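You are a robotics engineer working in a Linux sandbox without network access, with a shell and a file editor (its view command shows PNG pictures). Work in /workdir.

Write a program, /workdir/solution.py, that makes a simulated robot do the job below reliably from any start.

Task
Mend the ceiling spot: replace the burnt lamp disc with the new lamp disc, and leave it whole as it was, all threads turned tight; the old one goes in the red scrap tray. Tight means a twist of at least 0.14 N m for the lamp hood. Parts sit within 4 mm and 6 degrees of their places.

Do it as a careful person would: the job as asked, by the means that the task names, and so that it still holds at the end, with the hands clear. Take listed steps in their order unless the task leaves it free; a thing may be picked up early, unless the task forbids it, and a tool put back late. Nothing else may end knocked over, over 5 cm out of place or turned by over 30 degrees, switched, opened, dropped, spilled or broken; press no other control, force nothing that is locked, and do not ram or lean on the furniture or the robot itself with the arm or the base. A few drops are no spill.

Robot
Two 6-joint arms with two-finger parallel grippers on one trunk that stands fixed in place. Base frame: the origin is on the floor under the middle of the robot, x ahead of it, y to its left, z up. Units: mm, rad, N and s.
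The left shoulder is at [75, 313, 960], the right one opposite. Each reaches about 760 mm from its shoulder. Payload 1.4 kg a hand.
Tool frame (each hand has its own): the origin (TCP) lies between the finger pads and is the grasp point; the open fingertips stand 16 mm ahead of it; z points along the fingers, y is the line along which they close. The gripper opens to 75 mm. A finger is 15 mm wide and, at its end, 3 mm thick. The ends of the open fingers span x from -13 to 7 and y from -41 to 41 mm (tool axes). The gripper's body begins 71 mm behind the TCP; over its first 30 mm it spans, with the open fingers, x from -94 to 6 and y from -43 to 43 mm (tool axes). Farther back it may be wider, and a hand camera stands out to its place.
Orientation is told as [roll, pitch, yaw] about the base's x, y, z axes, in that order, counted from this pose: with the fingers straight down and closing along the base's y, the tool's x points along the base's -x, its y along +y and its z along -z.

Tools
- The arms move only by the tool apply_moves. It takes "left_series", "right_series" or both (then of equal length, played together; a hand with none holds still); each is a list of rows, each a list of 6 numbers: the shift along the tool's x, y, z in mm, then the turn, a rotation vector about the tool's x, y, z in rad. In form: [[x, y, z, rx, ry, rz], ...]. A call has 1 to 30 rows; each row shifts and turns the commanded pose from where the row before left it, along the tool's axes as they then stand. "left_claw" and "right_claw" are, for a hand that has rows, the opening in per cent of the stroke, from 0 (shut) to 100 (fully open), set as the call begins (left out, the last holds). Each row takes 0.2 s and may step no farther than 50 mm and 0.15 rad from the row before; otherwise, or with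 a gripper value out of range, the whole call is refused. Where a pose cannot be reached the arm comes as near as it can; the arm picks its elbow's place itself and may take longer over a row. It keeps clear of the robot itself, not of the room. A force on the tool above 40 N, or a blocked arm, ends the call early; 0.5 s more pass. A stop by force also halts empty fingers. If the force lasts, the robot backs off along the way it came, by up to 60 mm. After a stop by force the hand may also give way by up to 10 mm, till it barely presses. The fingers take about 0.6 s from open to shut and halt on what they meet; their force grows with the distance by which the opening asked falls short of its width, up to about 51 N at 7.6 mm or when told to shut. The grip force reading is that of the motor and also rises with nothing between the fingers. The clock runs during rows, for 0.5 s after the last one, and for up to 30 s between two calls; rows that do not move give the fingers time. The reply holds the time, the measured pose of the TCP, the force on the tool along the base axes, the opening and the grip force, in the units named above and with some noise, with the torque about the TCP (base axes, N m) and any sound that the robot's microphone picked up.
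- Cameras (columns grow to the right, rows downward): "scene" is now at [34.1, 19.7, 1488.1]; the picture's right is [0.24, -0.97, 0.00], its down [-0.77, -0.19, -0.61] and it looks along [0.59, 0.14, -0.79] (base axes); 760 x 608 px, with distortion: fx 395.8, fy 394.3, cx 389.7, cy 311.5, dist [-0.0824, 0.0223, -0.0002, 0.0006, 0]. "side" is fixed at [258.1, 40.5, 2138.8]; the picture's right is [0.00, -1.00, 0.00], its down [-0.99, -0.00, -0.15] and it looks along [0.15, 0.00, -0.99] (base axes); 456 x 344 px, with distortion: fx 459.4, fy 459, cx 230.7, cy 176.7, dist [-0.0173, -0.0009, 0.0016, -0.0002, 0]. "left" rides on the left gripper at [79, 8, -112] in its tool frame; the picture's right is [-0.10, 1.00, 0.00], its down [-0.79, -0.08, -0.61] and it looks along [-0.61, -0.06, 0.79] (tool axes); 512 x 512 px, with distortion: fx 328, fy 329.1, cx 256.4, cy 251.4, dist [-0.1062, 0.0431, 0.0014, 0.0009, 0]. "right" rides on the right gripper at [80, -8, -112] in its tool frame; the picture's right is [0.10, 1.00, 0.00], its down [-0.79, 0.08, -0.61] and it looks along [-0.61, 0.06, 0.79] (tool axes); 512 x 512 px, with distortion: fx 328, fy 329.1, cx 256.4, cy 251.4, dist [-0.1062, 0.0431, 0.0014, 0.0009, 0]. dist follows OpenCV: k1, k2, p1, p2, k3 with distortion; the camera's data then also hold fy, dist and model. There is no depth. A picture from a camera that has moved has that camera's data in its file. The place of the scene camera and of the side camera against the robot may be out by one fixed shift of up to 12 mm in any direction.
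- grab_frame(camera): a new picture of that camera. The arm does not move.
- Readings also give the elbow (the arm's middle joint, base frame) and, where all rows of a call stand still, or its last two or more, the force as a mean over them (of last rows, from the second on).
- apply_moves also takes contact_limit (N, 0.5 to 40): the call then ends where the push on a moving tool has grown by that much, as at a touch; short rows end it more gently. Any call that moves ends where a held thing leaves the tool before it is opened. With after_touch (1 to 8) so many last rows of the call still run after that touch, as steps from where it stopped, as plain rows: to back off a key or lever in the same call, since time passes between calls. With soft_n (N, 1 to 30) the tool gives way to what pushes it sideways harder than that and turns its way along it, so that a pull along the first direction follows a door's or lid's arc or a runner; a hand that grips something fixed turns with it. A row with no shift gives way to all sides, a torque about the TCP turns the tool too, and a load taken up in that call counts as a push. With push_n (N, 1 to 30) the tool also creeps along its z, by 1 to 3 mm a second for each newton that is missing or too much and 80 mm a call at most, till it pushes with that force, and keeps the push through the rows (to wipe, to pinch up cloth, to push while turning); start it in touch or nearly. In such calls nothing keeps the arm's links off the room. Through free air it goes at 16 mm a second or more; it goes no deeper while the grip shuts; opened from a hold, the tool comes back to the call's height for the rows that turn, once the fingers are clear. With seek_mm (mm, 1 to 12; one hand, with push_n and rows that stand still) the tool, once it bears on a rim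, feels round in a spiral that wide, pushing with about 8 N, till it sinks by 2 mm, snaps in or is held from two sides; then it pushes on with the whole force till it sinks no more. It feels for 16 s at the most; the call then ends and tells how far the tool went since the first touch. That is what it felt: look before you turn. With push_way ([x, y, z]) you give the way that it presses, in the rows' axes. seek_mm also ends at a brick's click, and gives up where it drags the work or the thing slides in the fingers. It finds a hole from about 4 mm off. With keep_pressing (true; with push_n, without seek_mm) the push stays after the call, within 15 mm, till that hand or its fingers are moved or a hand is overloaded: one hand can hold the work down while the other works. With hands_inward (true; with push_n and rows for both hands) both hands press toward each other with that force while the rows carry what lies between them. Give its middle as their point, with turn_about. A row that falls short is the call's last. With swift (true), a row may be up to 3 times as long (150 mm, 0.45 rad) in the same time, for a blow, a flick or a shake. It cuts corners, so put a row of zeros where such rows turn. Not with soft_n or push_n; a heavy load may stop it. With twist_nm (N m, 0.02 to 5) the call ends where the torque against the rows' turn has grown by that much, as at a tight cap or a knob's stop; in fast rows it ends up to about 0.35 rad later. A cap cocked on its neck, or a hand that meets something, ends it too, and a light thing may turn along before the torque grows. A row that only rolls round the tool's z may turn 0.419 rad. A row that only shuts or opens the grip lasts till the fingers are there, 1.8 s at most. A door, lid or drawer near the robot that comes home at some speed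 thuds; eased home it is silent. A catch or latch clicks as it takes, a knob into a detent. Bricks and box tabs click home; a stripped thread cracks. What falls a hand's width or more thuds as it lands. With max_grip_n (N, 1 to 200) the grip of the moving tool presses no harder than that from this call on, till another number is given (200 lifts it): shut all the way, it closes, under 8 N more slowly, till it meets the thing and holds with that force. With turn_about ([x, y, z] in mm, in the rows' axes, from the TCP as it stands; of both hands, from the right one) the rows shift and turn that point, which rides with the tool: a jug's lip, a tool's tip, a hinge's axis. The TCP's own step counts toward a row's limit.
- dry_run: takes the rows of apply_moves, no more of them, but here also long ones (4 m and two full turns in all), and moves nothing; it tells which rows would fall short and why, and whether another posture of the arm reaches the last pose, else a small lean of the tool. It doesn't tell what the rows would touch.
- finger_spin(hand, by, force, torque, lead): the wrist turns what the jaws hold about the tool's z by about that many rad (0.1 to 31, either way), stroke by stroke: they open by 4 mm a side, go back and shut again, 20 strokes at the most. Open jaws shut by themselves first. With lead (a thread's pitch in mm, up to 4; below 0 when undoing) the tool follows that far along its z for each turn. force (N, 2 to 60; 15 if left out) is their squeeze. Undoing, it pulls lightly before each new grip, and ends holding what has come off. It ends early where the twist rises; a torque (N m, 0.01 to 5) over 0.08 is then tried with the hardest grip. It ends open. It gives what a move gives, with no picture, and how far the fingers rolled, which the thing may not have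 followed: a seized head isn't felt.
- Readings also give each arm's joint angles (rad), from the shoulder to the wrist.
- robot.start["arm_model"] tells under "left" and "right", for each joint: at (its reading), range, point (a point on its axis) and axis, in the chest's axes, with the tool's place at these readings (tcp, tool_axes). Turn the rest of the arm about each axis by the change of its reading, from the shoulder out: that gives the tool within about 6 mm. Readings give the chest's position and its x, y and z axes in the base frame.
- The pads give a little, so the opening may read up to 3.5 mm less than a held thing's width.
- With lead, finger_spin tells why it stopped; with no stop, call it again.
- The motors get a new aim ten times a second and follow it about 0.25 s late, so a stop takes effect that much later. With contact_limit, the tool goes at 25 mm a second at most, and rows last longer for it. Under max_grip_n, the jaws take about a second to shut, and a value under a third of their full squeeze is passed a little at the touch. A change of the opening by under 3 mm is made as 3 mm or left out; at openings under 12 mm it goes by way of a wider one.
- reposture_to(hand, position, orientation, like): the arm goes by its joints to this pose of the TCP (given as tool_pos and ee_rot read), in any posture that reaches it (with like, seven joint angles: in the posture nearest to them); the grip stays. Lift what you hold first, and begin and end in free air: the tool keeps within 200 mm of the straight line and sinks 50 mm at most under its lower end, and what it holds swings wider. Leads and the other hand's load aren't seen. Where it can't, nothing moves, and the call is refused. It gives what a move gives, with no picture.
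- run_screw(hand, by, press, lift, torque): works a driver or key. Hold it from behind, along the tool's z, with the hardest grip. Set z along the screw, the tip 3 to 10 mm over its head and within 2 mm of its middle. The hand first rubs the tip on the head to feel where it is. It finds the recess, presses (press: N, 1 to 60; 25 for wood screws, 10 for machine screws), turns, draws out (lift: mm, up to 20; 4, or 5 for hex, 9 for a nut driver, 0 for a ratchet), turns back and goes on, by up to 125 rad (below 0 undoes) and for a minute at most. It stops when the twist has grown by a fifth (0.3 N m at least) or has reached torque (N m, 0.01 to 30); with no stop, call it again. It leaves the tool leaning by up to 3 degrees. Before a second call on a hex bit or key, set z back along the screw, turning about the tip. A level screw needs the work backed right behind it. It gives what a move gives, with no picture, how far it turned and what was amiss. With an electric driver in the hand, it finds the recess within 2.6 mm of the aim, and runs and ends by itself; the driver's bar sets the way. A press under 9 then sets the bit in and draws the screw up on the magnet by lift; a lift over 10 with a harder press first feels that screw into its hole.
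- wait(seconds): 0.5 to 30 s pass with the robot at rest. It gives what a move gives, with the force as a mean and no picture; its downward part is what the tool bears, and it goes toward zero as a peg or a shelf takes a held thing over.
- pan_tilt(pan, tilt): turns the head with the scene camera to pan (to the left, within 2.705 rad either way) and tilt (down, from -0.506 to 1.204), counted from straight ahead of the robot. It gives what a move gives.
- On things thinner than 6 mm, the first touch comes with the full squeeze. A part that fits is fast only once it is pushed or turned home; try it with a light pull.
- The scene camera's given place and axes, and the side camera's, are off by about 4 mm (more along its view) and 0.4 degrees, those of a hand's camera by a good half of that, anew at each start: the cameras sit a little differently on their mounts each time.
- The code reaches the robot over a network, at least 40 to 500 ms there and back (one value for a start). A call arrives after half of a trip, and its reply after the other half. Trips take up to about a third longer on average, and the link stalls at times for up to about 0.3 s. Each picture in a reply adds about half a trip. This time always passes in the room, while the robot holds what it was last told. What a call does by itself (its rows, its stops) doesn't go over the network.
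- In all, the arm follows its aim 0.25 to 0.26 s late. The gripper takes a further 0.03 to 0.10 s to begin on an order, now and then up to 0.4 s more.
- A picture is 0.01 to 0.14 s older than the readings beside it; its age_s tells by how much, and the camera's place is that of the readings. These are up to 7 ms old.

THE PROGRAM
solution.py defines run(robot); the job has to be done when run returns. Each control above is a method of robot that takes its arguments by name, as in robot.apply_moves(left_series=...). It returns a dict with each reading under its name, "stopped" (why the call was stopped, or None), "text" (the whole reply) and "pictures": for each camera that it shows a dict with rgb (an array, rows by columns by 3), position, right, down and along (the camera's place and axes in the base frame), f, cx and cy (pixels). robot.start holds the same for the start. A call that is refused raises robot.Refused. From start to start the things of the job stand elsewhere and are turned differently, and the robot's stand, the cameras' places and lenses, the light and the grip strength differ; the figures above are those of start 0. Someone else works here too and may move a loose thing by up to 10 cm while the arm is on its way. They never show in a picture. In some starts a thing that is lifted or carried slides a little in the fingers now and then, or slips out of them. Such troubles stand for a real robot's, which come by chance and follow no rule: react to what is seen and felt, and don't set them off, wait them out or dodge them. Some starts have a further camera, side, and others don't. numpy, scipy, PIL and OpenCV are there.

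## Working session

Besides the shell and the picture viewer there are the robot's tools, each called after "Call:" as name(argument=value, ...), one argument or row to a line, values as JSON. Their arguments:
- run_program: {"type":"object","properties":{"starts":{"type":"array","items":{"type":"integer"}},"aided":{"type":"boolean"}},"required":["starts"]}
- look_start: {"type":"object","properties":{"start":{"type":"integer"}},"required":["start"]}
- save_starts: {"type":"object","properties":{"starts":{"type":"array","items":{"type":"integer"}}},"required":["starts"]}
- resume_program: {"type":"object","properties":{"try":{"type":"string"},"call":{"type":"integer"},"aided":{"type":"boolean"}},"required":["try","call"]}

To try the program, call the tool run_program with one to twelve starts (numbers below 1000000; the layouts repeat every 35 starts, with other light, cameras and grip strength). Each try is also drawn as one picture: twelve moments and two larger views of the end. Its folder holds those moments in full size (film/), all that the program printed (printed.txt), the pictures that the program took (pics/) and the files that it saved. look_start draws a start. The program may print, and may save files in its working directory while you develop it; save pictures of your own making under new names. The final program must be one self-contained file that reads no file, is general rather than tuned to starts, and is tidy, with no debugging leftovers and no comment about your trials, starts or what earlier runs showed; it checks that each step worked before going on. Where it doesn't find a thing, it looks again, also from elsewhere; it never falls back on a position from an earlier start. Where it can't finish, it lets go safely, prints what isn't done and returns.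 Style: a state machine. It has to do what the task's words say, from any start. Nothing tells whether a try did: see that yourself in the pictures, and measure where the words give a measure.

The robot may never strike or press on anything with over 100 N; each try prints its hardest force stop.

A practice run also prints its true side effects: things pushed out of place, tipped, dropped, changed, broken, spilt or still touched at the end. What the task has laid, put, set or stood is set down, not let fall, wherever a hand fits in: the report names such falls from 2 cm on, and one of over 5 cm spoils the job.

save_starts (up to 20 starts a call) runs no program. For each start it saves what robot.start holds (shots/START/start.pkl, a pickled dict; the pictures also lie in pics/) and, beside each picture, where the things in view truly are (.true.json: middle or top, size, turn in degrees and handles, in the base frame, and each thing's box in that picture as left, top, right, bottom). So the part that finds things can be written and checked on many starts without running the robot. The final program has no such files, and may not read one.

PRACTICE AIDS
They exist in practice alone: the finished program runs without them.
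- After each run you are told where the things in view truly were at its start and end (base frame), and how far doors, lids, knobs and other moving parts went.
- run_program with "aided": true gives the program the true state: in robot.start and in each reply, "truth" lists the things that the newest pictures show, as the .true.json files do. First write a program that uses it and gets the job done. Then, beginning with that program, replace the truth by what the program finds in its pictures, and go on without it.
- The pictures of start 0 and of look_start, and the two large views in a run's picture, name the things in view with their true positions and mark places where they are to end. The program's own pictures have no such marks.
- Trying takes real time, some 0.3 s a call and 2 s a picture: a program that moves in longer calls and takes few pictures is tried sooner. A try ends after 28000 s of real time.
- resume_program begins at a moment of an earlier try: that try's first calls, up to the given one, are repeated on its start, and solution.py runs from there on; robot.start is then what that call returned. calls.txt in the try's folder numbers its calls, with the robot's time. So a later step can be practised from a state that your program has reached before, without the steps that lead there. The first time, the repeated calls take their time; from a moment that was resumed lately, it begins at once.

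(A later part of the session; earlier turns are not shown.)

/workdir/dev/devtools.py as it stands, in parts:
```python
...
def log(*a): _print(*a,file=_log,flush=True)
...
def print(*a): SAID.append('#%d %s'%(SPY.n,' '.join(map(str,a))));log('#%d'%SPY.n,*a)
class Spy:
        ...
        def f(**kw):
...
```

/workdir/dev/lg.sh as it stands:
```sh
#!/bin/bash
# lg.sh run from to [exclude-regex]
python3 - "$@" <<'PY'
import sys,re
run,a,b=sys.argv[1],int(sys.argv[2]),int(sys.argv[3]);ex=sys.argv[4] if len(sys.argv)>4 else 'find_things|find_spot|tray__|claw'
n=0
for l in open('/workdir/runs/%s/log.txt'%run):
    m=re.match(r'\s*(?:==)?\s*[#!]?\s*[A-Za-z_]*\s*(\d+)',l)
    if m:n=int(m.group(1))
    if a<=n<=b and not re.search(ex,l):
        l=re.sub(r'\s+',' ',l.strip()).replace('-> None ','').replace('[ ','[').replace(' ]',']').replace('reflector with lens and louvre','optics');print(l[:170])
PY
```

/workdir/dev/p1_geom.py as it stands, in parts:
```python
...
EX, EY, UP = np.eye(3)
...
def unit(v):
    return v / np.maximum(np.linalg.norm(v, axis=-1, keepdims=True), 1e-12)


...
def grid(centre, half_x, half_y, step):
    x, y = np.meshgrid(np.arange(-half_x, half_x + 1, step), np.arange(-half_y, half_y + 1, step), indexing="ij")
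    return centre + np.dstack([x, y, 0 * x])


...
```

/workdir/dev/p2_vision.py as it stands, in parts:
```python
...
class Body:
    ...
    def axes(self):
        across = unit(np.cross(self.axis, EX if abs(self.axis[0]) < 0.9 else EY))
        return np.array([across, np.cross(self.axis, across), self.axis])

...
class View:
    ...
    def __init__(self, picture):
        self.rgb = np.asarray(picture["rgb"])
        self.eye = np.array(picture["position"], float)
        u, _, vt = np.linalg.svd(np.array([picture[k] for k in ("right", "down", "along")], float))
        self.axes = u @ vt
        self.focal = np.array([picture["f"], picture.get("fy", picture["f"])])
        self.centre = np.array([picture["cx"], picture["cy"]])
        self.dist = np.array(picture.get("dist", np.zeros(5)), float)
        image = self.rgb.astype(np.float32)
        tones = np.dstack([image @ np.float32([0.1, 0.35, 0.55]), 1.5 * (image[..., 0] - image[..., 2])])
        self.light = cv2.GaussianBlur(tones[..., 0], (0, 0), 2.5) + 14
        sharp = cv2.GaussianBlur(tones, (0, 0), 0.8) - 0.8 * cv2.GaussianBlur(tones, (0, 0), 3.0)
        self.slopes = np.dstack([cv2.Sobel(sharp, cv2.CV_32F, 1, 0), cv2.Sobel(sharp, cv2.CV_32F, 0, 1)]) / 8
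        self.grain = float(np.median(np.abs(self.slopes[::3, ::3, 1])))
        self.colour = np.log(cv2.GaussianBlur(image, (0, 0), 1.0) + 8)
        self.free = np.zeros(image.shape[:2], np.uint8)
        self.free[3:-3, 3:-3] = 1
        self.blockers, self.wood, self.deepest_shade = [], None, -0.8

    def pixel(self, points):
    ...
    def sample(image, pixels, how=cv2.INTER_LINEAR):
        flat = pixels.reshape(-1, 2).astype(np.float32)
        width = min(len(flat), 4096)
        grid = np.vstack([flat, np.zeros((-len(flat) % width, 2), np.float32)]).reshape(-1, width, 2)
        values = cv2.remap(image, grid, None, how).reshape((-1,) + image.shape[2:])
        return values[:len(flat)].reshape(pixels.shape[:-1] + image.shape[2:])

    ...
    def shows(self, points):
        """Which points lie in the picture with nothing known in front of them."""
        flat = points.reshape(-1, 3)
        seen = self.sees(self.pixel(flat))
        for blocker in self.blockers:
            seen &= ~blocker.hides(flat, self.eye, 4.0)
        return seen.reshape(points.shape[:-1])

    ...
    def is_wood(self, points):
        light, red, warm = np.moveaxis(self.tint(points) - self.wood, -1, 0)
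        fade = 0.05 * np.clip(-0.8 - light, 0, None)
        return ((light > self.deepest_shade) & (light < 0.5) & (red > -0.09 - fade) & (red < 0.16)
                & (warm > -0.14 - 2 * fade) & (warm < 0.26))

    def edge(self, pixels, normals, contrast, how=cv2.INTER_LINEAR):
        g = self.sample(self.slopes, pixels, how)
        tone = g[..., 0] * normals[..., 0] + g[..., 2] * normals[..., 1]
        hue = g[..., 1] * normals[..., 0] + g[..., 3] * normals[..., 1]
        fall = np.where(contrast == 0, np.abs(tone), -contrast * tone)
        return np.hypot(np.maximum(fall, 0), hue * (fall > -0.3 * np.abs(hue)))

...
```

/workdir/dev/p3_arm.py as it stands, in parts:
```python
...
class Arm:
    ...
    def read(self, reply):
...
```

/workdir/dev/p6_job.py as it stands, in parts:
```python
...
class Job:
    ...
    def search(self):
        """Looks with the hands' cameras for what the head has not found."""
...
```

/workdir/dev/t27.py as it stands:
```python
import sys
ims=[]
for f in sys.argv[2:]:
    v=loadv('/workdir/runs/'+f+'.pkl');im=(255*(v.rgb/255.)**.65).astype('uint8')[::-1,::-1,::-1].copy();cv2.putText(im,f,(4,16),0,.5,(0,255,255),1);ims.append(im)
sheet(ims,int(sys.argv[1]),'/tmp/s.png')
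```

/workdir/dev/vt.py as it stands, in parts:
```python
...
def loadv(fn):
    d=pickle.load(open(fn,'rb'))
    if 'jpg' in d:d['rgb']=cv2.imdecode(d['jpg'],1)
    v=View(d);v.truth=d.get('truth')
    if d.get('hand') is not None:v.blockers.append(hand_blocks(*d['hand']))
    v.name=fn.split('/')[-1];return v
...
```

View /tmp/s.png

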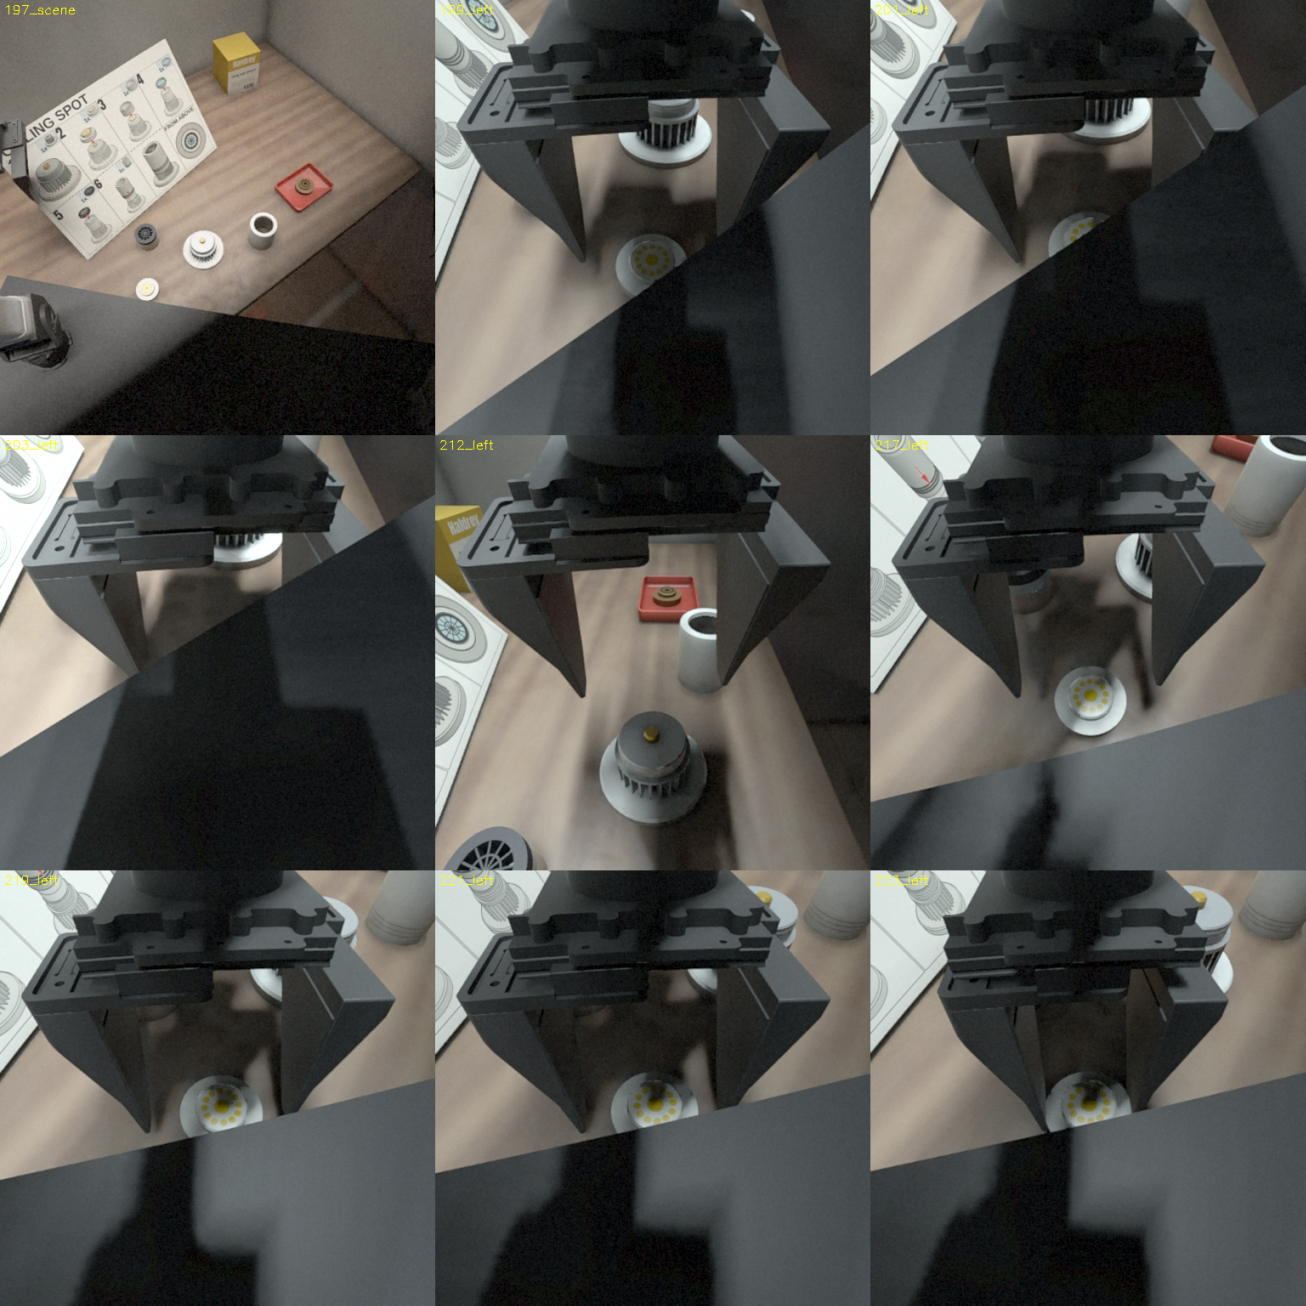

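```bash
cd /workdir/dev; cat vt.py off.sh; ./lg.sh 040_start46 0 400 'find |claw|glide|tray__|see_hold|turn_hood|search ' | head -120
```

```text
# offline vision tools (exec after the parts)
import pickle,glob,sys
sys.modules["<run_path>"]=sys.modules["__main__"]
np.set_printoptions(precision=2,suppress=True,linewidth=170)
def loadv(fn):
    d=pickle.load(open(fn,'rb'))
    if 'jpg' in d:d['rgb']=cv2.imdecode(d['jpg'],1)
    v=View(d);v.truth=d.get('truth')
    if d.get('hand') is not None:v.blockers.append(hand_blocks(*d['hand']))
    v.name=fn.split('/')[-1];return v
def draw(v,bodies,zoom=3,size=None,gamma=.6,flip=True,text='',out=520):
    P=np.vstack([v.outline(b)[1] for b in bodies]);c=(P.min(0)+P.max(0))/2
    size=size or int(max(np.ptp(P,axis=0).max()*1.25,60));zoom=out/size
    M=np.array([[zoom,0,out/2-zoom*c[0]],[0,zoom,out/2-zoom*c[1]]])
    im=(255*(v.rgb/255.)**gamma).astype('uint8')[...,::-1]
    im=cv2.warpAffine(np.ascontiguousarray(im),M,(out,out),flags=cv2.INTER_CUBIC)
    for b,col in zip(bodies,[(0,255,0),(255,0,255),(0,200,255),(255,200,0)]*5):
        for p in v.outline(b)[1]:
            q=M@np.r_[p,1];cv2.circle(im,(int(q[0]*16),int(q[1]*16)),20,col,-1,cv2.LINE_AA,4)
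    if flip:im=np.ascontiguousarray(im[::-1,::-1])
    cv2.putText(im,getattr(v,'name','')+' '+' '.join('%.2f'%b.quality for b in bodies)+' '+text,(4,16),0,.5,(0,255,255),1);return im
def sheet(ims,cols,fn):
    ims=ims+[ims[0]*0]*(-len(ims)%cols)
    cv2.imwrite(fn,np.vstack([np.hstack(ims[i:i+cols]) for i in range(0,len(ims),cols)]))
def geo(items,shape,fixed=(),W=1.5,spread=(5,5,.03),rounds=4):
    """items: [view, body]; adjusts radius and height of the rims, radius of the walls"""
    for _ in range(rounds):
        nr=len(shape.rims);n=2*nr+len(shape.walls);A=np.eye(n)/1.0**2;B=np.zeros(n);cnt=np.zeros(n);good=np.zeros(n)
        for it in items:
            v,b=it[:2];pr=it[2] if len(it)>2 else b;b=v.refine(Body(shape,b.foot,b.axis),pr,spread,(2,1.5,1.5));it[1]=b
            P,px,N,C,K=v.outline(b);s=v.sees(px);P,px,N,C,K=P[s],px[s],N[s],C[s],K[s].astype(int)
            way,w,g=v.offsets(P,px,N,C,W);w0=w*(abs(way)<.9);w=w/(1+(way/.7)**2)**2
            X=P-b.foot;radial=unit(X-np.outer(X@b.axis,b.axis));G=np.zeros((len(P),n));i=np.arange(len(P));r=K<nr
            G[i[r],2*K[r]]=(g*radial).sum(1)[r];G[i[r],2*K[r]+1]=(g@b.axis)[r];G[i[~r],K[~r]+nr]=(g*radial).sum(1)[~r]
            col=np.where(r,2*K,K+nr);np.add.at(cnt,col,1);np.add.at(good,col,w0)
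            J=np.c_[g,np.cross(X,g)];tie=np.diag(np.array(spread,float)[[0,0,1,2,2,2]]**-2)
            I=np.linalg.inv(J.T@(J*w[:,None])+tie);GW=G.T*w;GJ=GW@J
            A+=GW@G-GJ@I@GJ.T;B+=GW@way-GJ@I@(J.T@(w*way))
        for f in fixed:A[f,f]+=1e6
        d=np.linalg.solve(A,B)
        shape=Shape([(round(r+d[2*k],2),round(h+d[2*k+1],2),c,s) for k,(r,h,c,s) in enumerate(shape.rims)],[(round(r+d[2*nr+k],2),a,b) for k,(r,a,b) in enumerate(shape.walls)],shape.solids)
    for k,r in enumerate(shape.rims):print('  rim',[float(x) for x in r[:2]],r[2:],'n',cnt[2*k],'good %.2f'%(good[2*k]/max(cnt[2*k],1)))
    for k,r in enumerate(shape.walls):print('  wall',[float(x) for x in r],'n',cnt[2*nr+k],'good %.2f'%(good[2*nr+k]/max(cnt[2*nr+k],1)))
    return shape
def scatter(x,y,c=None,xl=None,yl=None,size=(560,170),xt=(),yt=(),title=''):
    im=np.full((size[1],size[0],3),255,np.uint8);xl=xl or (min(x),max(x));yl=yl or (min(y),max(y))
    X=lambda v:int((v-xl[0])/(xl[1]-xl[0])*(size[0]-40)+30);Y=lambda v:int(size[1]-14-(v-yl[0])/(yl[1]-yl[0])*(size[1]-20))
    for v,l in xt:cv2.line(im,(X(v),0),(X(v),size[1]),(215,215,215));cv2.putText(im,str(l),(X(v)-8,size[1]-2),0,.35,(0,0,0))
    for v in yt:cv2.line(im,(0,Y(v)),(size[0],Y(v)),(215,215,215));cv2.putText(im,str(v),(0,Y(v)),0,.35,(0,0,0))
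    for k,(a,b) in enumerate(zip(x,y)):
        col=(0,0,0) if c is None else tuple(int(v) for v in cv2.applyColorMap(np.uint8([[255*min(1,c[k])]]),cv2.COLORMAP_JET)[0,0])
        cv2.circle(im,(X(a),Y(b)),2,col,-1)
    cv2.putText(im,title,(40,12),0,.45,(0,0,0));return im
#!/bin/bash
cd /workdir/dev; cat p1_geom.py p2_vision.py p2b_hand.py p2c_parts.py p3_arm.py p4_room.py p5_plan.py p6_job.py vt.py $1 > /tmp/off_$$.py; shift; python3 /tmp/off_$$.py "$@"; rm /tmp/off_$$.py
== survey 0 t=0
T 4 base 316 99 769 y-51 t0 | new disc 209 197 749 y82 t0 | frosted lens 316 99 830 y-51 t0 | louvre 316 99 841 y-51 t0 | hood 316 99 817 y-51 t0 | red scrap tray 509 -11
place_part 4 (new d B[212.3 204.8 740.1] ax[-0. -0.] q0.55 e9) -> None
== learn_arm 4 t=6
sweep 4 (hood base[320. 106. 780.]) -> (0.50 left 0.26 -0.64 -1.94 0.66)
calibrate 22 (left B[320. 106. 740.] ax[0. 0.] q0.00 e0 12 4) [4. 4. -6. -27. -15. 29. 0. -0. -0. 10. 4. 0.] [3.61 1.12 -3.83] [327.36 100.54 740.82] band [5. 16. 14. 13.
== survey 22 t=42
place_part 25 (new d B[219.4 199.5 741.] ax[-0. -0.] q0.58 e11) -> None
== unscrew 25 t=47
sweep 25 (hood base[327. 101. 781.]) -> (-0.00 left 0.26 -0.64 -1.94 0.66)
T 41 hood 316 99 818 y96 t0
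T 47 frosted lens 316 98 830 y-51 t0 | louvre 316 98 841 y-51 t0 | hood 316 99 818 y-114 t0
T 53 base 316 98 769 y-51 t0 | hood 316 98 819 y34 t0
T 59 base 316 98 769 y-50 t0 | frosted lens 317 96 830 y-50 t0 | louvre 317 96 841 y-50 t0 | hood 316 98 819 y-177 t0
T 65 base 316 97 769 y-50 t0 | frosted lens 317 95 830 y-50 t0 | louvre 317 95 841 y-50 t0 | hood 316 97 820 y-27 t0
T 71 hood 316 97 821 y121 t0
T 77 base 317 97 769 y-49 t0 | frosted lens 317 95 830 y-49 t0 | louvre 317 95 841 y-49 t0 | hood 317 97 821 y-89 t0
== survey 83 t=195
T 86 hood 317 96 821 y59 t0
place_part 86 (new d B[219.6 198.2 741.] ax[-0. -0.] q0.58 e11) -> None
== take_off 86 t=200
carry 86 (hood base[328. 97. 786.] None) -> (0.43 left 0.26 -0.65 0.26 -0.86 table[340. -24. 741.])
T 94 hood 317 97 821 y59 t0
T 96 hood 315 96 830 y59 t0
T 99 reflector 317 95 816 y-49 t0 | hood 325 -27 819 y51 t0
place_part 101 (hood B[340.5 -23.1 743.8] ax[-0.3 0.1] q0.00 e0) -> None
== survey 103 t=230
T 106 hood 329 -22 776 y51 t0 | burnt disc 317 96 801 y-49 t0
place_part 106 (new d B[219.4 199.9 741.1] ax[-0. -0.] q0.57 e10) -> None
place_part 106 (hood B[339.9 -20.9 740.6] ax[-0. -0.1] q0.95 e49) -> None
== take_off 106 t=236
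carry 106 (refle+lens+louvr base[328. 98. 805.] None) -> (0.36 left 0.26 -0.65 0.26 -0.30 table[328. 216. 741.])
T 114 reflector 317 96 816 y-49 t0 | frosted lens 318 96 830 y-49 t0 | louvre 318 96 841 y-49 t0
T 116 reflector 318 95 827 y-50 t0 | frosted lens 318 95 842 y-49 t0 | louvre 319 95 852 y-49 t0
T 119 reflector 317 214 779 y-29 t4 | frosted lens 316 214 794 y-29 t6 | louvre 315 222 814 y54 t48
place_part 121 (refle+lens+louvr B[327.9 216.7 739.8] ax[-0.1 0.1] q0.00 e0) -> None
== survey 123 t=265
T 126 reflector 318 214 752 y-29 t0 | frosted lens 317 214 766 y-29 t0 | louvre 319 222 783 y51 t11
place_part 126 (new d B[219.3 199.4 741.] ax[-0. -0.] q0.59 e12) -> None
place_part 126 (hood B[339.7 -21.7 740.8] ax[-0. -0.1] q0.95 e49) -> None
place_part 126 (refle+lens+louvr B[332.8 224.1 741.6] ax[0. 0.] q0.69 e24) -> None
== take_off 126 t=270
carry 126 (burnt base[328. 98. 793.] tray[524. -115. 745.]) -> (0.55 right 0.26 0.98 0.26 0.58 tray[524. -115. 745.])
calibrate 144 (right B[328.2 97.8 740.8] ax[0. 0.] q0.00 e0 8 3) [0. 4. -12. -113. 51. 6. 0. 1. -1. 5. 4. 0.] [2.24 0.16 -4.15] [351.72 94.75 735.16] band [6. 19. 13. 13.
T 154 base 317 96 769 y-49 t0 | burnt disc 317 95 806 y-50 t1
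T 157 burnt disc 514 -114 800 y-72 t0 | carton 870 106 805 y-55 t0
T 162 burnt disc 511 -113 753 y-72 t0
holds_disc 162 -> True
== survey 162 t=334
place_part 165 (new d B[218.1 199.5 740.9] ax[-0. -0.] q0.60 e12) -> None
place_part 165 (hood B[338.5 -22. 740.8] ax[-0. -0.1] q0.95 e49) -> None
place_part 165 (refle+lens+louvr B[332.4 224.6 741.] ax[-0. -0.] q0.67 e22) -> None
== put_on 165 t=339
carry 165 (new d table[218. 199. 741.] base[327. 98. 793.]) -> (1.66 left -0.20 -0.37 -0.20 -0.65 base[327. 98. 793.])
place_part 167 (new d B[218.7 199.2 741.9] ax[0. 0.1] q0.79 e66) -> None
place_part 169 (new d B[217.5 198.1 741.3] ax[-0. 0.] q0.70 e59) -> None
T 171 louvre 320 218 782 y50 t21
place_part 171 (new d B[217.7 197.9 741.7] ax[0. 0.] q0.70 e60) -> None
T 173 new disc 209 198 749 y81 t0
place_part 173 (new d B[218.3 199.1 741.9] ax[0. -0.1] q0.68 e48) -> None
T 176 new disc 317 93 832 y65 t3
T 178 new disc 321 103 826 y65 t1
T 180 new disc 321 99 821 y64 t1
T 182 new disc 319 97 814 y64 t1
T 184 new disc 317 95 808 y63 t1
T 186 new disc 316 96 801 y63 t0
slip_on 186 (left (0 0)) -> True foot [-0.66 0.28 53.6] F[1.4 -0.4 5.]
T 189 new disc 316 96 801 y64 t0
measure 189 ( () new d) -> e146 rise -0.2 True B[325.9 97.9 794.5] ax[-0. 0.7] q0.77 e64
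== survey 189 t=371
place_part 192 (hood B[338.7 -23. 740.9] ax[-0. -0.] q0.95 e49) -> None
place_part 192 (refle+lens+louvr B[331.3 218.1 740.6] ax[0. -0.] q0.74 e28) -> None
== put_on 192 t=377
carry 192 (refle+lens+louvr table[331. 218. 741.] base[327. 97. 805.]) -> (0.00 left 0.26 -0.29 0.26 -0.65 base[327. 97. 805.])
#194 Trouble in put_on: the reflector with lens with louvre is not where it was
== recover 194 t=382
== put_aside 197 t=388
== survey 197 t=388
place_part 200 (hood B[338.7 -22.9 740.9] ax[-0. -0.1] q0.95 e49) -> None
== inspect 200 t=392
measure 202 ( () new d) -> e145 rise -0.4 True B[326.9 97.3 794.1] ax[-0.3 0.5] q0.82 e68
measure 202 ( (new d) refle) -> e74 rise -10.3 False B[325.6 98.4 798.5] ax[-1.1 0.4] q0.36 e-7
measure 202 ( (new d) refle+lens) -> e66 rise -9.4 False B[324.4 99.2 801.1] ax[0.5 1.3] q0.33 e-15
measure 202 ( (new d) refle+lens+louvr) -> e57 rise -9.3 False B[324.4 99.2 801.2] ax[-0.1 1.5] q0.30 e-24
measure 202 ( (new d refle) lens) -> e45 rise -13.6 False B[317.5 94.2 816.4] ax[-2.9 1.7] q0.21 e-36
measure 202 ( (new d refle) lens+louvr) -> e42 rise -13.4 False B[316.9 94.5 817.4] ax[-1.4 3.5] q0.21 e-43
measure 202 ( (new d refle lens) louvr) -> e59 rise -13.9 False B[319.3 99. 829.4] ax[-2.5 1.9] q0.24 e-31
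measure 202 ( (new d refle lens louvr) hood) -> e15 rise -5.9 False B[327.7 97.4 781.4] ax[-1.5 0.8] q0.24 e-43
== survey 202 t=398
place_part 205 (hood B[338.8 -22.6 740.9] ax[0. -0.] q0.95 e48) -> None
small_things 205 () -> ([112. 628. 740.82] [148. 580. 740.82] [240. 632. 740.82] [344. 224. 740.82] [340. 652. 740.82] [876. 144. 740.82])
place_part 207 (refle+lens B[326.7 218.1 740.4] ax[-0.1 -0.1] q0.67 e48) -> None
place_part 211 (louvr B[386.9 230.9 740.5] ax[0. -0.] q0.47 e4) -> None
== put_on 212 t=427
carry 212 (refle+lens table[327. 218. 741.] base[327. 97. 805.]) -> (0.11 left 0.26 0.10 0.26 -0.65 base[327. 97. 805.])
place_part 214 (refle+lens B[327. 218.5 741.9] ax[-0.1 -0.2] q0.57 e38) -> None
place_part 216 (refle+lens B[327.2 215.8 739.7] ax[0.1 -0.1] q0.56 e41) -> None
place_part 218 (refle+lens B[327.6 215.8 739.5] ax[0.2 0.] q0.53 e36) -> None
T 220 reflector 317 214 752 y-28 t0 | frosted lens 317 215 767 y-29 t1 | louvre 320 216 783 y52 t15
place_part 220 (refle+lens B[326.9 216.8 740.4] ax[0.1 -0.2] q0.57 e39) -> None
T 223 reflector 318 96 852 y-71 t0 | frosted lens 318 96 867 y-72 t1 | louvre 321 95 882 y10 t15
T 225 reflector 326 100 841 y-70 t1 | frosted lens 326 100 856 y-71 t1 | louvre 329 98 871 y10 t14
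T 227 reflector 323 97 832 y-71 t1 | frosted lens 323 97 846 y-72 t1 | louvre 326 96 862 y9 t14
T 229 reflector 322 95 824 y-72 t1 | frosted lens 322 96 839 y-73 t1 | louvre 325 94 855 y9 t14
T 231 reflector 318 94 822 y-73 t1 | frosted lens 318 94 836 y-74 t1 | louvre 321 93 852 y8 t14
T 233 new disc 317 96 802 y63 t1 | reflector 318 95 816 y-72 t1 | frosted lens 318 95 831 y-73 t1 | louvre 321 94 847 y8 t14
slip_on 235 (left (0 0)) -> False foot [-0.64 1.01 68.61] F[-0.6 1.2 9.5]
T 238 new disc 317 96 801 y63 t0 | reflector 324 98 840 y-71 t2 | frosted lens 324 98 855 y-72 t2 | louvre 327 96 871 y9 t14
T 240 reflector 321 97 832 y-71 t1 | frosted lens 321 97 846 y-72 t2 | louvre 324 96 862 y9 t14
T 242 reflector 318 95 826 y-72 t1 | frosted lens 318 95 840 y-73 t1 | louvre 321 94 856 y9 t14
T 244 new disc 317 96 801 y63 t1 | reflector 318 95 816 y-72 t1 | frosted lens 318 96 831 y-73 t1 | louvre 321 94 847 y9 t14
slip_on 244 (left (0 0)) -> True foot [-0.65 0.58 66.49] F[-1.3 1.1 4.]
T 247 new disc 317 96 801 y63 t0 | reflector 318 96 816 y-71 t0 | frosted lens 318 95 830 y-72 t0 | louvre 321 95 845 y9 t14
measure 247 ( (new d) refle+lens) -> e130 rise -0.0 True B[327.7 97.3 804.8] ax[2.6 -0.7] q0.58 e39
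== survey 247 t=480
place_part 250 (hood B[339.9 -22.6 741.] ax[0. -0.1] q0.96 e49) -> None
small_things 254 () -> ([108. -528. 740.82] [112. 624. 740.82] [148. 580. 740.82] [240. 632. 740.82] [340. 652. 740.82] [876. 144. 740.82])
! 269 apply_moves ["left hand out of reach, approached as far as the arm can: row 1 (row 1: the arm would meet the robot's body; short by 4.0 mm and 0.0 rad)"]
#270 Trouble in search: the left arm was stopped: out of reach
== recover 270 t=528
```

```bash
cd /workdir/dev; ./lg.sh 040_start46 114 123 'tray__'; ls ../runs/040_start46/*.pkl | xargs -n1 basename | tr '\n' ' '; ./off.sh t27.py 3 040_start46/v116 040_start46/v119 040_start46/v169 040_start46/v194 040_start46/v207 040_start46/v247
```

```text
T 114 reflector 317 96 816 y-49 t0 | frosted lens 318 96 830 y-49 t0 | louvre 318 96 841 y-49 t0
find 114 see_base r5 B[328.2 97.8 742.3] ax[0.2 -0.1] q0.78 e168 d [0.1 -0.1 1.4]
T 116 reflector 318 95 827 y-50 t0 | frosted lens 318 95 842 y-49 t0 | louvre 319 95 852 y-49 t0
find 116 see_hold r10 B[328.7 97. 816.8] ax[0.9 0.] q0.73 e83 d [-0.4 0.1 0.]
see_hold 116 -> [2.75 0.22 20.18] [-25.69 0.08 -96.64] gap 45.8
find 116 pick r8 B[327.9 97.7 740.9] ax[0.3 -0.1] q0.83 e121 d [-0.2 -0. -3.9]
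T 119 reflector 317 214 779 y-29 t4 | frosted lens 316 214 794 y-29 t6 | louvre 315 222 814 y54 t48
find 119 see_hold r10 B[327.9 216.8 766.6] ax[-5.7 1.9] q0.48 e20 d [1.7 -0.4 -4.1]
see_hold 119 -> [2.1 0.34 24.57] [-19.63 0.63 -98.05] gap 45.8
glide 121 touch_down z-1.6 miss r-2.3 t-0.1 z1.4
place_part 121 (refle+lens+louvr B[327.9 216.7 739.8] ax[-0.1 0.1] q0.00 e0) -> None
claw 122 (75.00) gap 74.6
== survey 123 t=265
job106.pkl job126.pkl job165.pkl job192.pkl job194.pkl job197.pkl job200.pkl job205.pkl job212.pkl job25.pkl job254.pkl job270.pkl job273.pkl job276.pkl job281.pkl job308.pkl job313.pkl job315.pkl job318.pkl job321.pkl job326.pkl job328.pkl job4.pkl job86.pkl sends.pkl v006.pkl v008.pkl v010.pkl v012.pkl v014.pkl v016.pkl v018.pkl v020.pkl v022.pkl v027.pkl v029.pkl v031.pkl v033.pkl v041.pkl v047.pkl v053.pkl v059.pkl v065.pkl v071.pkl v077.pkl v088.pkl v090.pkl v092.pkl v094.pkl v096.pkl v099.pkl v108.pkl v110.pkl v112.pkl v114.pkl v116.pkl v119.pkl v128.pkl v130.pkl v132.pkl v134.pkl v136.pkl v138.pkl v140.pkl v142.pkl v144.pkl v146.pkl v148.pkl v150.pkl v152.pkl v154.pkl v157.pkl v162.pkl v167.pkl v169.pkl v171.pkl v173.pkl v176.pkl v178.pkl v180.pkl v182.pkl v184.pkl v186.pkl v189.pkl v194.pkl v202.pkl v207.pkl v209.pkl v211.pkl v214.pkl v216.pkl v218.pkl v220.pkl v223.pkl v225.pkl v227.pkl v229.pkl v231.pkl v233.pkl v235.pkl v238.pkl v240.pkl v242.pkl v244.pkl v247.pkl v256.pkl v258.pkl v260.pkl v262.pkl v264.pkl v266.pkl v268.pkl v278.pkl v283.pkl v285.pkl v287.pkl v290.pkl v293.pkl v295.pkl v298.pkl v301.pkl v310.pkl v315.pkl v323.pkl 
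```

View /tmp/s.png

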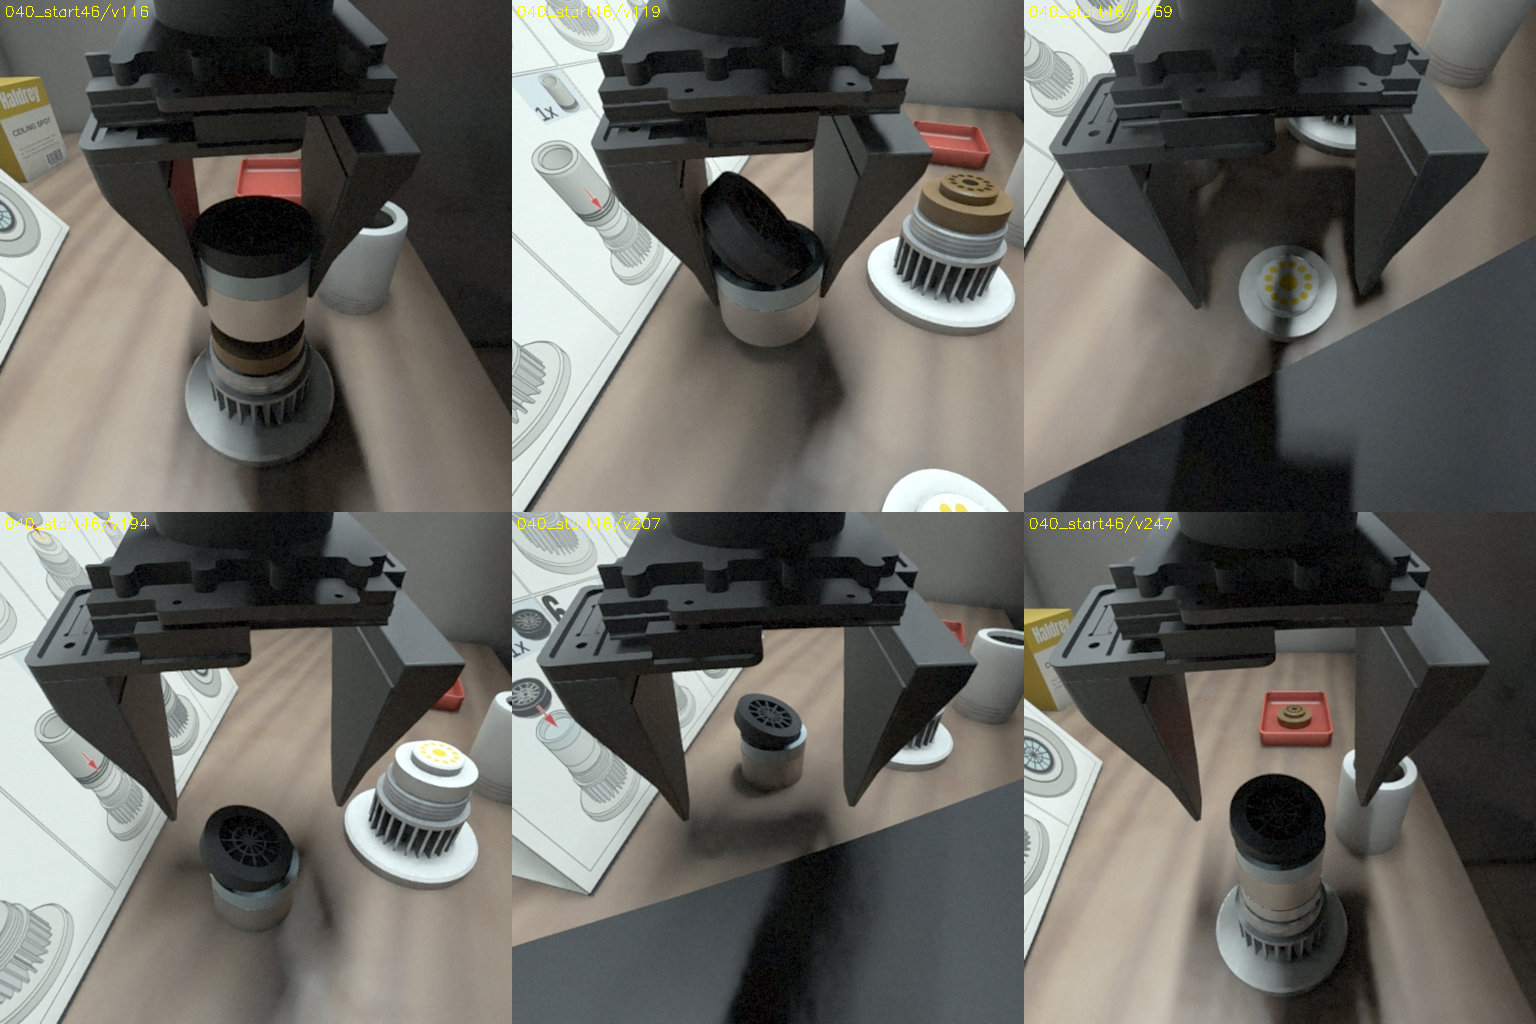

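```bash
cd /workdir/dev; cat > t45.py <<'E'
import os
res={}
for run in sorted(glob.glob('/workdir/runs/03[68]_*')+glob.glob('/workdir/runs/040_*')):
    out=[]
    for fn in sorted(glob.glob(run+'/v*.pkl'))[9::2]:
        d=pickle.load(open(fn,'rb'))
        if d['position'][0]>260:continue
        v=loadv(fn)
        ys=np.arange(-400,400,4.);best=[]
        for x in np.arange(135,190,1.):
            P=np.c_[np.full(len(ys),x),ys,np.full(len(ys),850.)]
            front=(P-v.eye)@v.axes[2]>20
            P=P[front];P=P[v.shows(P)] if len(P) else P
            if len(P)<15:best.append((0,x));continue
            px=v.pixel(P);al=unit(v.pixel(P+EY)-px);n=np.c_[-al[:,1],al[:,0]]
            e=v.edge(px,n,np.zeros(len(P)))/v.sample(v.light,px);best.append((np.median(e),x))
        s,x=max(best)
        if s>.06:out.append('%s:%d(%d)'%(fn[-7:-4],x,v.eye[2]))
    print(run[-11:],' '.join(out[:12]))
E
./off.sh t45.py
```

```text
036_start11 179:175(897) 183:175(888)
036_start21 
036_start22 
036_start23 
036_start24 
036_start26 
036_start27 
036_start28 
036_start29 
036_start31 
036_start33 
036_start34 245:165(961) 250:163(957)
038_start10 
038_start33 
038_start35 
038_start36 
038_start37 
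038_start38 
038_start39 
038_start40 151:176(922) 172:174(896)
038_start41 
038_start42 
038_start43 
038_start44 
040_start46 169:174(898) 173:175(890) 207:179(903) 211:180(958) 266:172(957)
040_start47 
040_start52 
```

```bash
cd /workdir/runs; python3 - <<'E'
import glob,re,numpy as np
D=[]
for r in sorted(glob.glob('03[68]_*')+glob.glob('040_*')):
    t=open(r+'/log.txt').read()
    m=re.search(r'base (-?\d+) (-?\d+) 769',t);c=re.search(r'calibrate \d+ \((\w+) B\[([^\]]*)\].*?\] \[[^\]]*\] \[([^\]]*)\] band',t)
    if not(m and c):continue
    tr=np.array([float(m[1]),float(m[2]),740]);sc=np.array(c[2].split(),float);hd=np.array(c[3].split(),float)
    print(r,c[1][0],tr[:2],(sc-tr)[:2].round(),(hd-tr).round(),end=' | ');D.append(np.r_[sc-tr,hd-tr])
    if len(D)%2==0:print()
print();print(np.mean(D,0).round(1),np.std(D,0).round(1))
E
```

```text
036_start11 l [316.  99.] [-1.  6.] [12.  2.  3.] | 036_start21 l [380. 107.] [-4.  7.] [-2. -1.  3.] | 
036_start22 l [322. 141.] [ 2. -6.] [-6. -6.  3.] | 036_start23 l [514.  35.] [3. 3.] [-2. 13.  4.] | 
036_start24 l [460. 140.] [-2.  1.] [ 5. -9.  2.] | 036_start26 l [394.  99.] [ 7. 10.] [22. -4.  4.] | 
036_start27 l [350. 130.] [ 7. 14.] [-4. -1.  4.] | 036_start28 l [462. 197.] [5. 2.] [ 8. -2.  5.] | 
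036_start29 l [422. 262.] [2. 4.] [-6. -6.  4.] | 036_start31 l [485. 146.] [-0.  3.] [ 1. -1.  3.] | 
036_start33 l [379.  48.] [11.  9.] [-8. -2.  3.] | 036_start34 l [324. 152.] [11.  4.] [-3. -3.  3.] | 
038_start10 l [528. 109.] [ 2. -2.] [6. 0. 2.] | 038_start33 l [379.  48.] [7. 9.] [-12.   0.   3.] | 
038_start35 l [477. 114.] [-9.  8.] [ 7. 10.  2.] | 038_start36 l [350. 112.] [4. 1.] [-4. -0.  4.] | 
038_start37 r [437.  -9.] [ 2. -2.] [-1. -2.  4.] | 038_start38 l [494. 135.] [3. 8.] [-2. -1.  3.] | 
038_start39 l [450.  38.] [-6. -7.] [7. 0. 3.] | 038_start40 l [408. 230.] [10.  0.] [10.  2.  0.] | 
038_start41 l [390.  25.] [-3.  1.] [4. 1. 6.] | 038_start42 l [541. 109.] [-3.  2.] [-13.   5.   6.] | 
038_start43 l [430. 320.] [-5.  4.] [10. -4.  1.] | 038_start44 l [369. 193.] [ 1. 13.] [17.  2.  3.] | 
040_start46 l [316.  99.] [4. 7.] [11.  2.  1.] | 040_start47 l [383. 211.] [-9.  9.] [-10.  -5.   4.] | 
040_start52 l [503. 101.] [2. 2.] [14.  9.  4.] | 
[1.5 4.  0.  2.3 0.1 3.2] [5.4 5.  0.  9.  4.7 1.3]
```

```bash
cd /workdir/runs; python3 - <<'E'
import glob,re
n=0
for r in sorted(glob.glob('0[2-4]*_*')):
    try:t=open(r+'/log.txt').read()
    except: continue
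    if int(r[:3])<24: continue
    n+=1;ev={}
    for m in re.finditer(r'^\s+T (\d+) (.*)$',t,re.M):
        for x in m[2].split(' | '):
            k=re.match(r'(.*?) (-?\d+) (-?\d+) (-?\d+) y-?\d+ t(\d+)',x)
            if k and int(k[5])>25 and 'tray' not in k[1] and 'carton' not in k[1]:ev.setdefault(k[1],[]).append((int(m[1]),int(k[4]),int(k[5])))
    tr=re.findall(r'#(\d+) Trouble in (\w+): (.*)',t)
    if ev or tr:print(r,'Done' if 'Done:' in t else 'NOT',{k:(v[0],v[-1]) for k,v in ev.items()},[(a,c[:45]) for a,b,c in tr[:2]],len(tr))
print(n)
E
for i in 47 52 53 56; do echo $i; cat 039_start$i/printed.txt; done
```

```text
024_start30 NOT {} [('171', 'the new disc is not where it was'), ('189', 'the right arm was stopped: out of reach')] 14
025_start3 NOT {} [('140', 'the left arm was stopped: stopped in row 7 (l'), ('146', 'no arm can carry the burnt disc')] 14
028_start2 Done {} [('236', 'the hood is not in the fingers as it should b')] 1
028_start30 Done {} [('200', 'the reflector with lens and louvre sits crook'), ('317', 'the reflector with lens and louvre does not g')] 4
028_start4 NOT {} [('119', 'the reflector with lens and louvre is not in '), ('126', 'the reflector with lens and louvre is not in ')] 14
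029_start7 NOT {'hood': ((381, 769, 90), (381, 769, 90))} [('376', 'the left arm was stopped: stopped in row 4 (l'), ('421', 'not found: hood')] 16
030_start7 NOT {'hood': ((3, 769, 90), (3, 769, 90))} [('45', 'not found: hood'), ('93', 'not found: hood')] 8
031_start7 Done {'hood': ((3, 769, 90), (3, 769, 90))} [] 0
032_start10 NOT {} [('163', 'the fingers do not settle round the burnt dis'), ('186', 'the left arm was stopped: out of reach')] 8
032_start11 NOT {} [('144', "the right hand's camera has lost sight of its"), ('173', "the right hand's camera has lost sight of its")] 8
032_start30 NOT {'new disc': ((224, 764, 90), (224, 764, 90)), 'reflector': ((224, 763, 90), (224, 763, 90)), 'frosted lens': ((224, 764, 90), (224, 764, 90)), 'louvre': ((224, 748, 180), (224, 748, 180))} [('224', 'the hood is not in the fingers as it should b'), ('295', 'not found: reflector, louvre')] 8
032_start5 NOT {} [('103', 'the left arm was stopped: stopped in row 7 (l'), ('115', 'the hood is not seen on the base')] 8
034_start5 Done {} [('80', 'the new disc is not where it was')] 1
035_start10 Done {} [('162', 'the left arm was stopped: out of reach')] 1
035_start11 NOT {} [('167', 'the new disc is not where it was'), ('178', 'no clear path for the left arm')] 8
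035_start16 Done {} [('139', "a pose is out of the left arm's reach")] 1
035_start17 Done {} [('257', 'the reflector with lens with louvre does not ')] 1
035_start20 Done {} [('327', 'the hood has not screwed down tight')] 1
036_start22 Done {} [('334', 'the spot is not where it was')] 1
036_start24 Done {} [('213', 'the fingers do not settle round the reflector')] 1
036_start33 Done {} [('22', "the left hand's camera has lost sight of its "), ('45', "the left hand's camera has lost sight of its ")] 3
036_start34 Done {} [('169', 'the new disc is not where it was'), ('217', 'the left arm was stopped: stopped in row 5 (l')] 5
038_start40 Done {} [('153', 'the new disc is not where it was'), ('179', 'the spot is not where it was')] 2
038_start41 Done {} [('222', 'the hood is not where it was')] 1
038_start43 Done {} [('200', 'the hood is not where it was')] 1
040_start46 NOT {'louvre': ((119, 814, 48), (119, 814, 48))} [('194', 'the reflector with lens with louvre is not wh'), ('270', 'the left arm was stopped: out of reach')] 4
040_start47 Done {} [('165', 'the new disc is not where it was')] 1
68
47
Trouble in take_off: the spot is not where it was
Done: the new disc is in, the hood is tight and the burnt disc lies in the tray.
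52
Trouble in put_on: the reflector with lens with louvre does not go on
Done: the new disc is in, the hood is tight and the burnt disc lies in the tray.
53
Trouble in put_on: the hood is not where it was
Done: the new disc is in, the hood is tight and the burnt disc lies in the tray.
56
Trouble in put_on: the new disc is not where it was
Done: the new disc is in, the hood is tight and the burnt disc lies in the tray.
```

```bash
cd /workdir/dev; cat ed.py; cat > t45.py <<'E'
import os
def plate_edge(view):
    points = grid(np.array([165, view.eye[1], 850]), 30, 200, 1)
    seen = view.shows(points)
    wood = (view.is_wood(points) & seen).sum(1) / np.maximum(seen.sum(1), 1)
    step = (wood[3:] - wood[:-3]) * (seen[:-3].sum(1) > 15) * (wood[:-3] < 0.15)
    return step.max(), points[step.argmax() + 1, 0, 0]
for run in sorted(glob.glob('/workdir/runs/03[568]_*')+glob.glob('/workdir/runs/040_*')):
    out=[]
    jobs=sorted(glob.glob(run+'/job*.pkl'),key=lambda f:int(f.split('job')[-1][:-4]))
    try:job=pickle.load(open(jobs[-1],'rb'))
    except Exception as e: continue
    wood=[a.wood for a in job.arms if a.wood is not None]
    if not wood:continue
    for fn in sorted(glob.glob(run+'/v*.pkl'))[8:]:
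        d=pickle.load(open(fn,'rb'))
        if d['position'][0]>330:continue
        v=loadv(fn);v.wood=wood[0];v.deepest_shade=-2.2
        s,x=plate_edge(v)
        if s>.2:out.append('%s:%d(%.1f)'%(fn[-7:-4],x,s))
    if out:print(run[-11:],len(out),' '.join(out[:14]))
E
./off.sh t45.py
```

```text
def sub(f,a,b):
    f='/workdir/dev/'+f;s=open(f).read();assert s.count(a)==1,(f,s.count(a),a);open(f,'w').write(s.replace(a,b))
035_start11 1 167:173(0.9)
036_start11 3 177:175(0.9) 179:174(0.8) 181:176(0.9)
036_start22 2 134:148(0.7) 136:188(0.6)
036_start33 1 266:178(0.4)
036_start34 5 132:154(1.0) 243:157(0.9) 245:164(0.9) 250:159(0.4) 257:158(0.8)
038_start40 6 151:175(0.7) 153:177(0.4) 166:172(0.9) 168:173(0.8) 170:174(0.7) 172:173(0.8)
040_start46 8 167:175(0.9) 169:175(0.9) 171:174(0.8) 173:175(0.8) 207:178(1.0) 211:179(0.8) 260:180(0.8) 266:172(1.0)/tmp/off_9186.py:1972: DeprecationWarning: Pickle, copy, and deepcopy support will be removed from itertools in Python 3.14.
  try:job=pickle.load(open(jobs[-1],'rb'))
```

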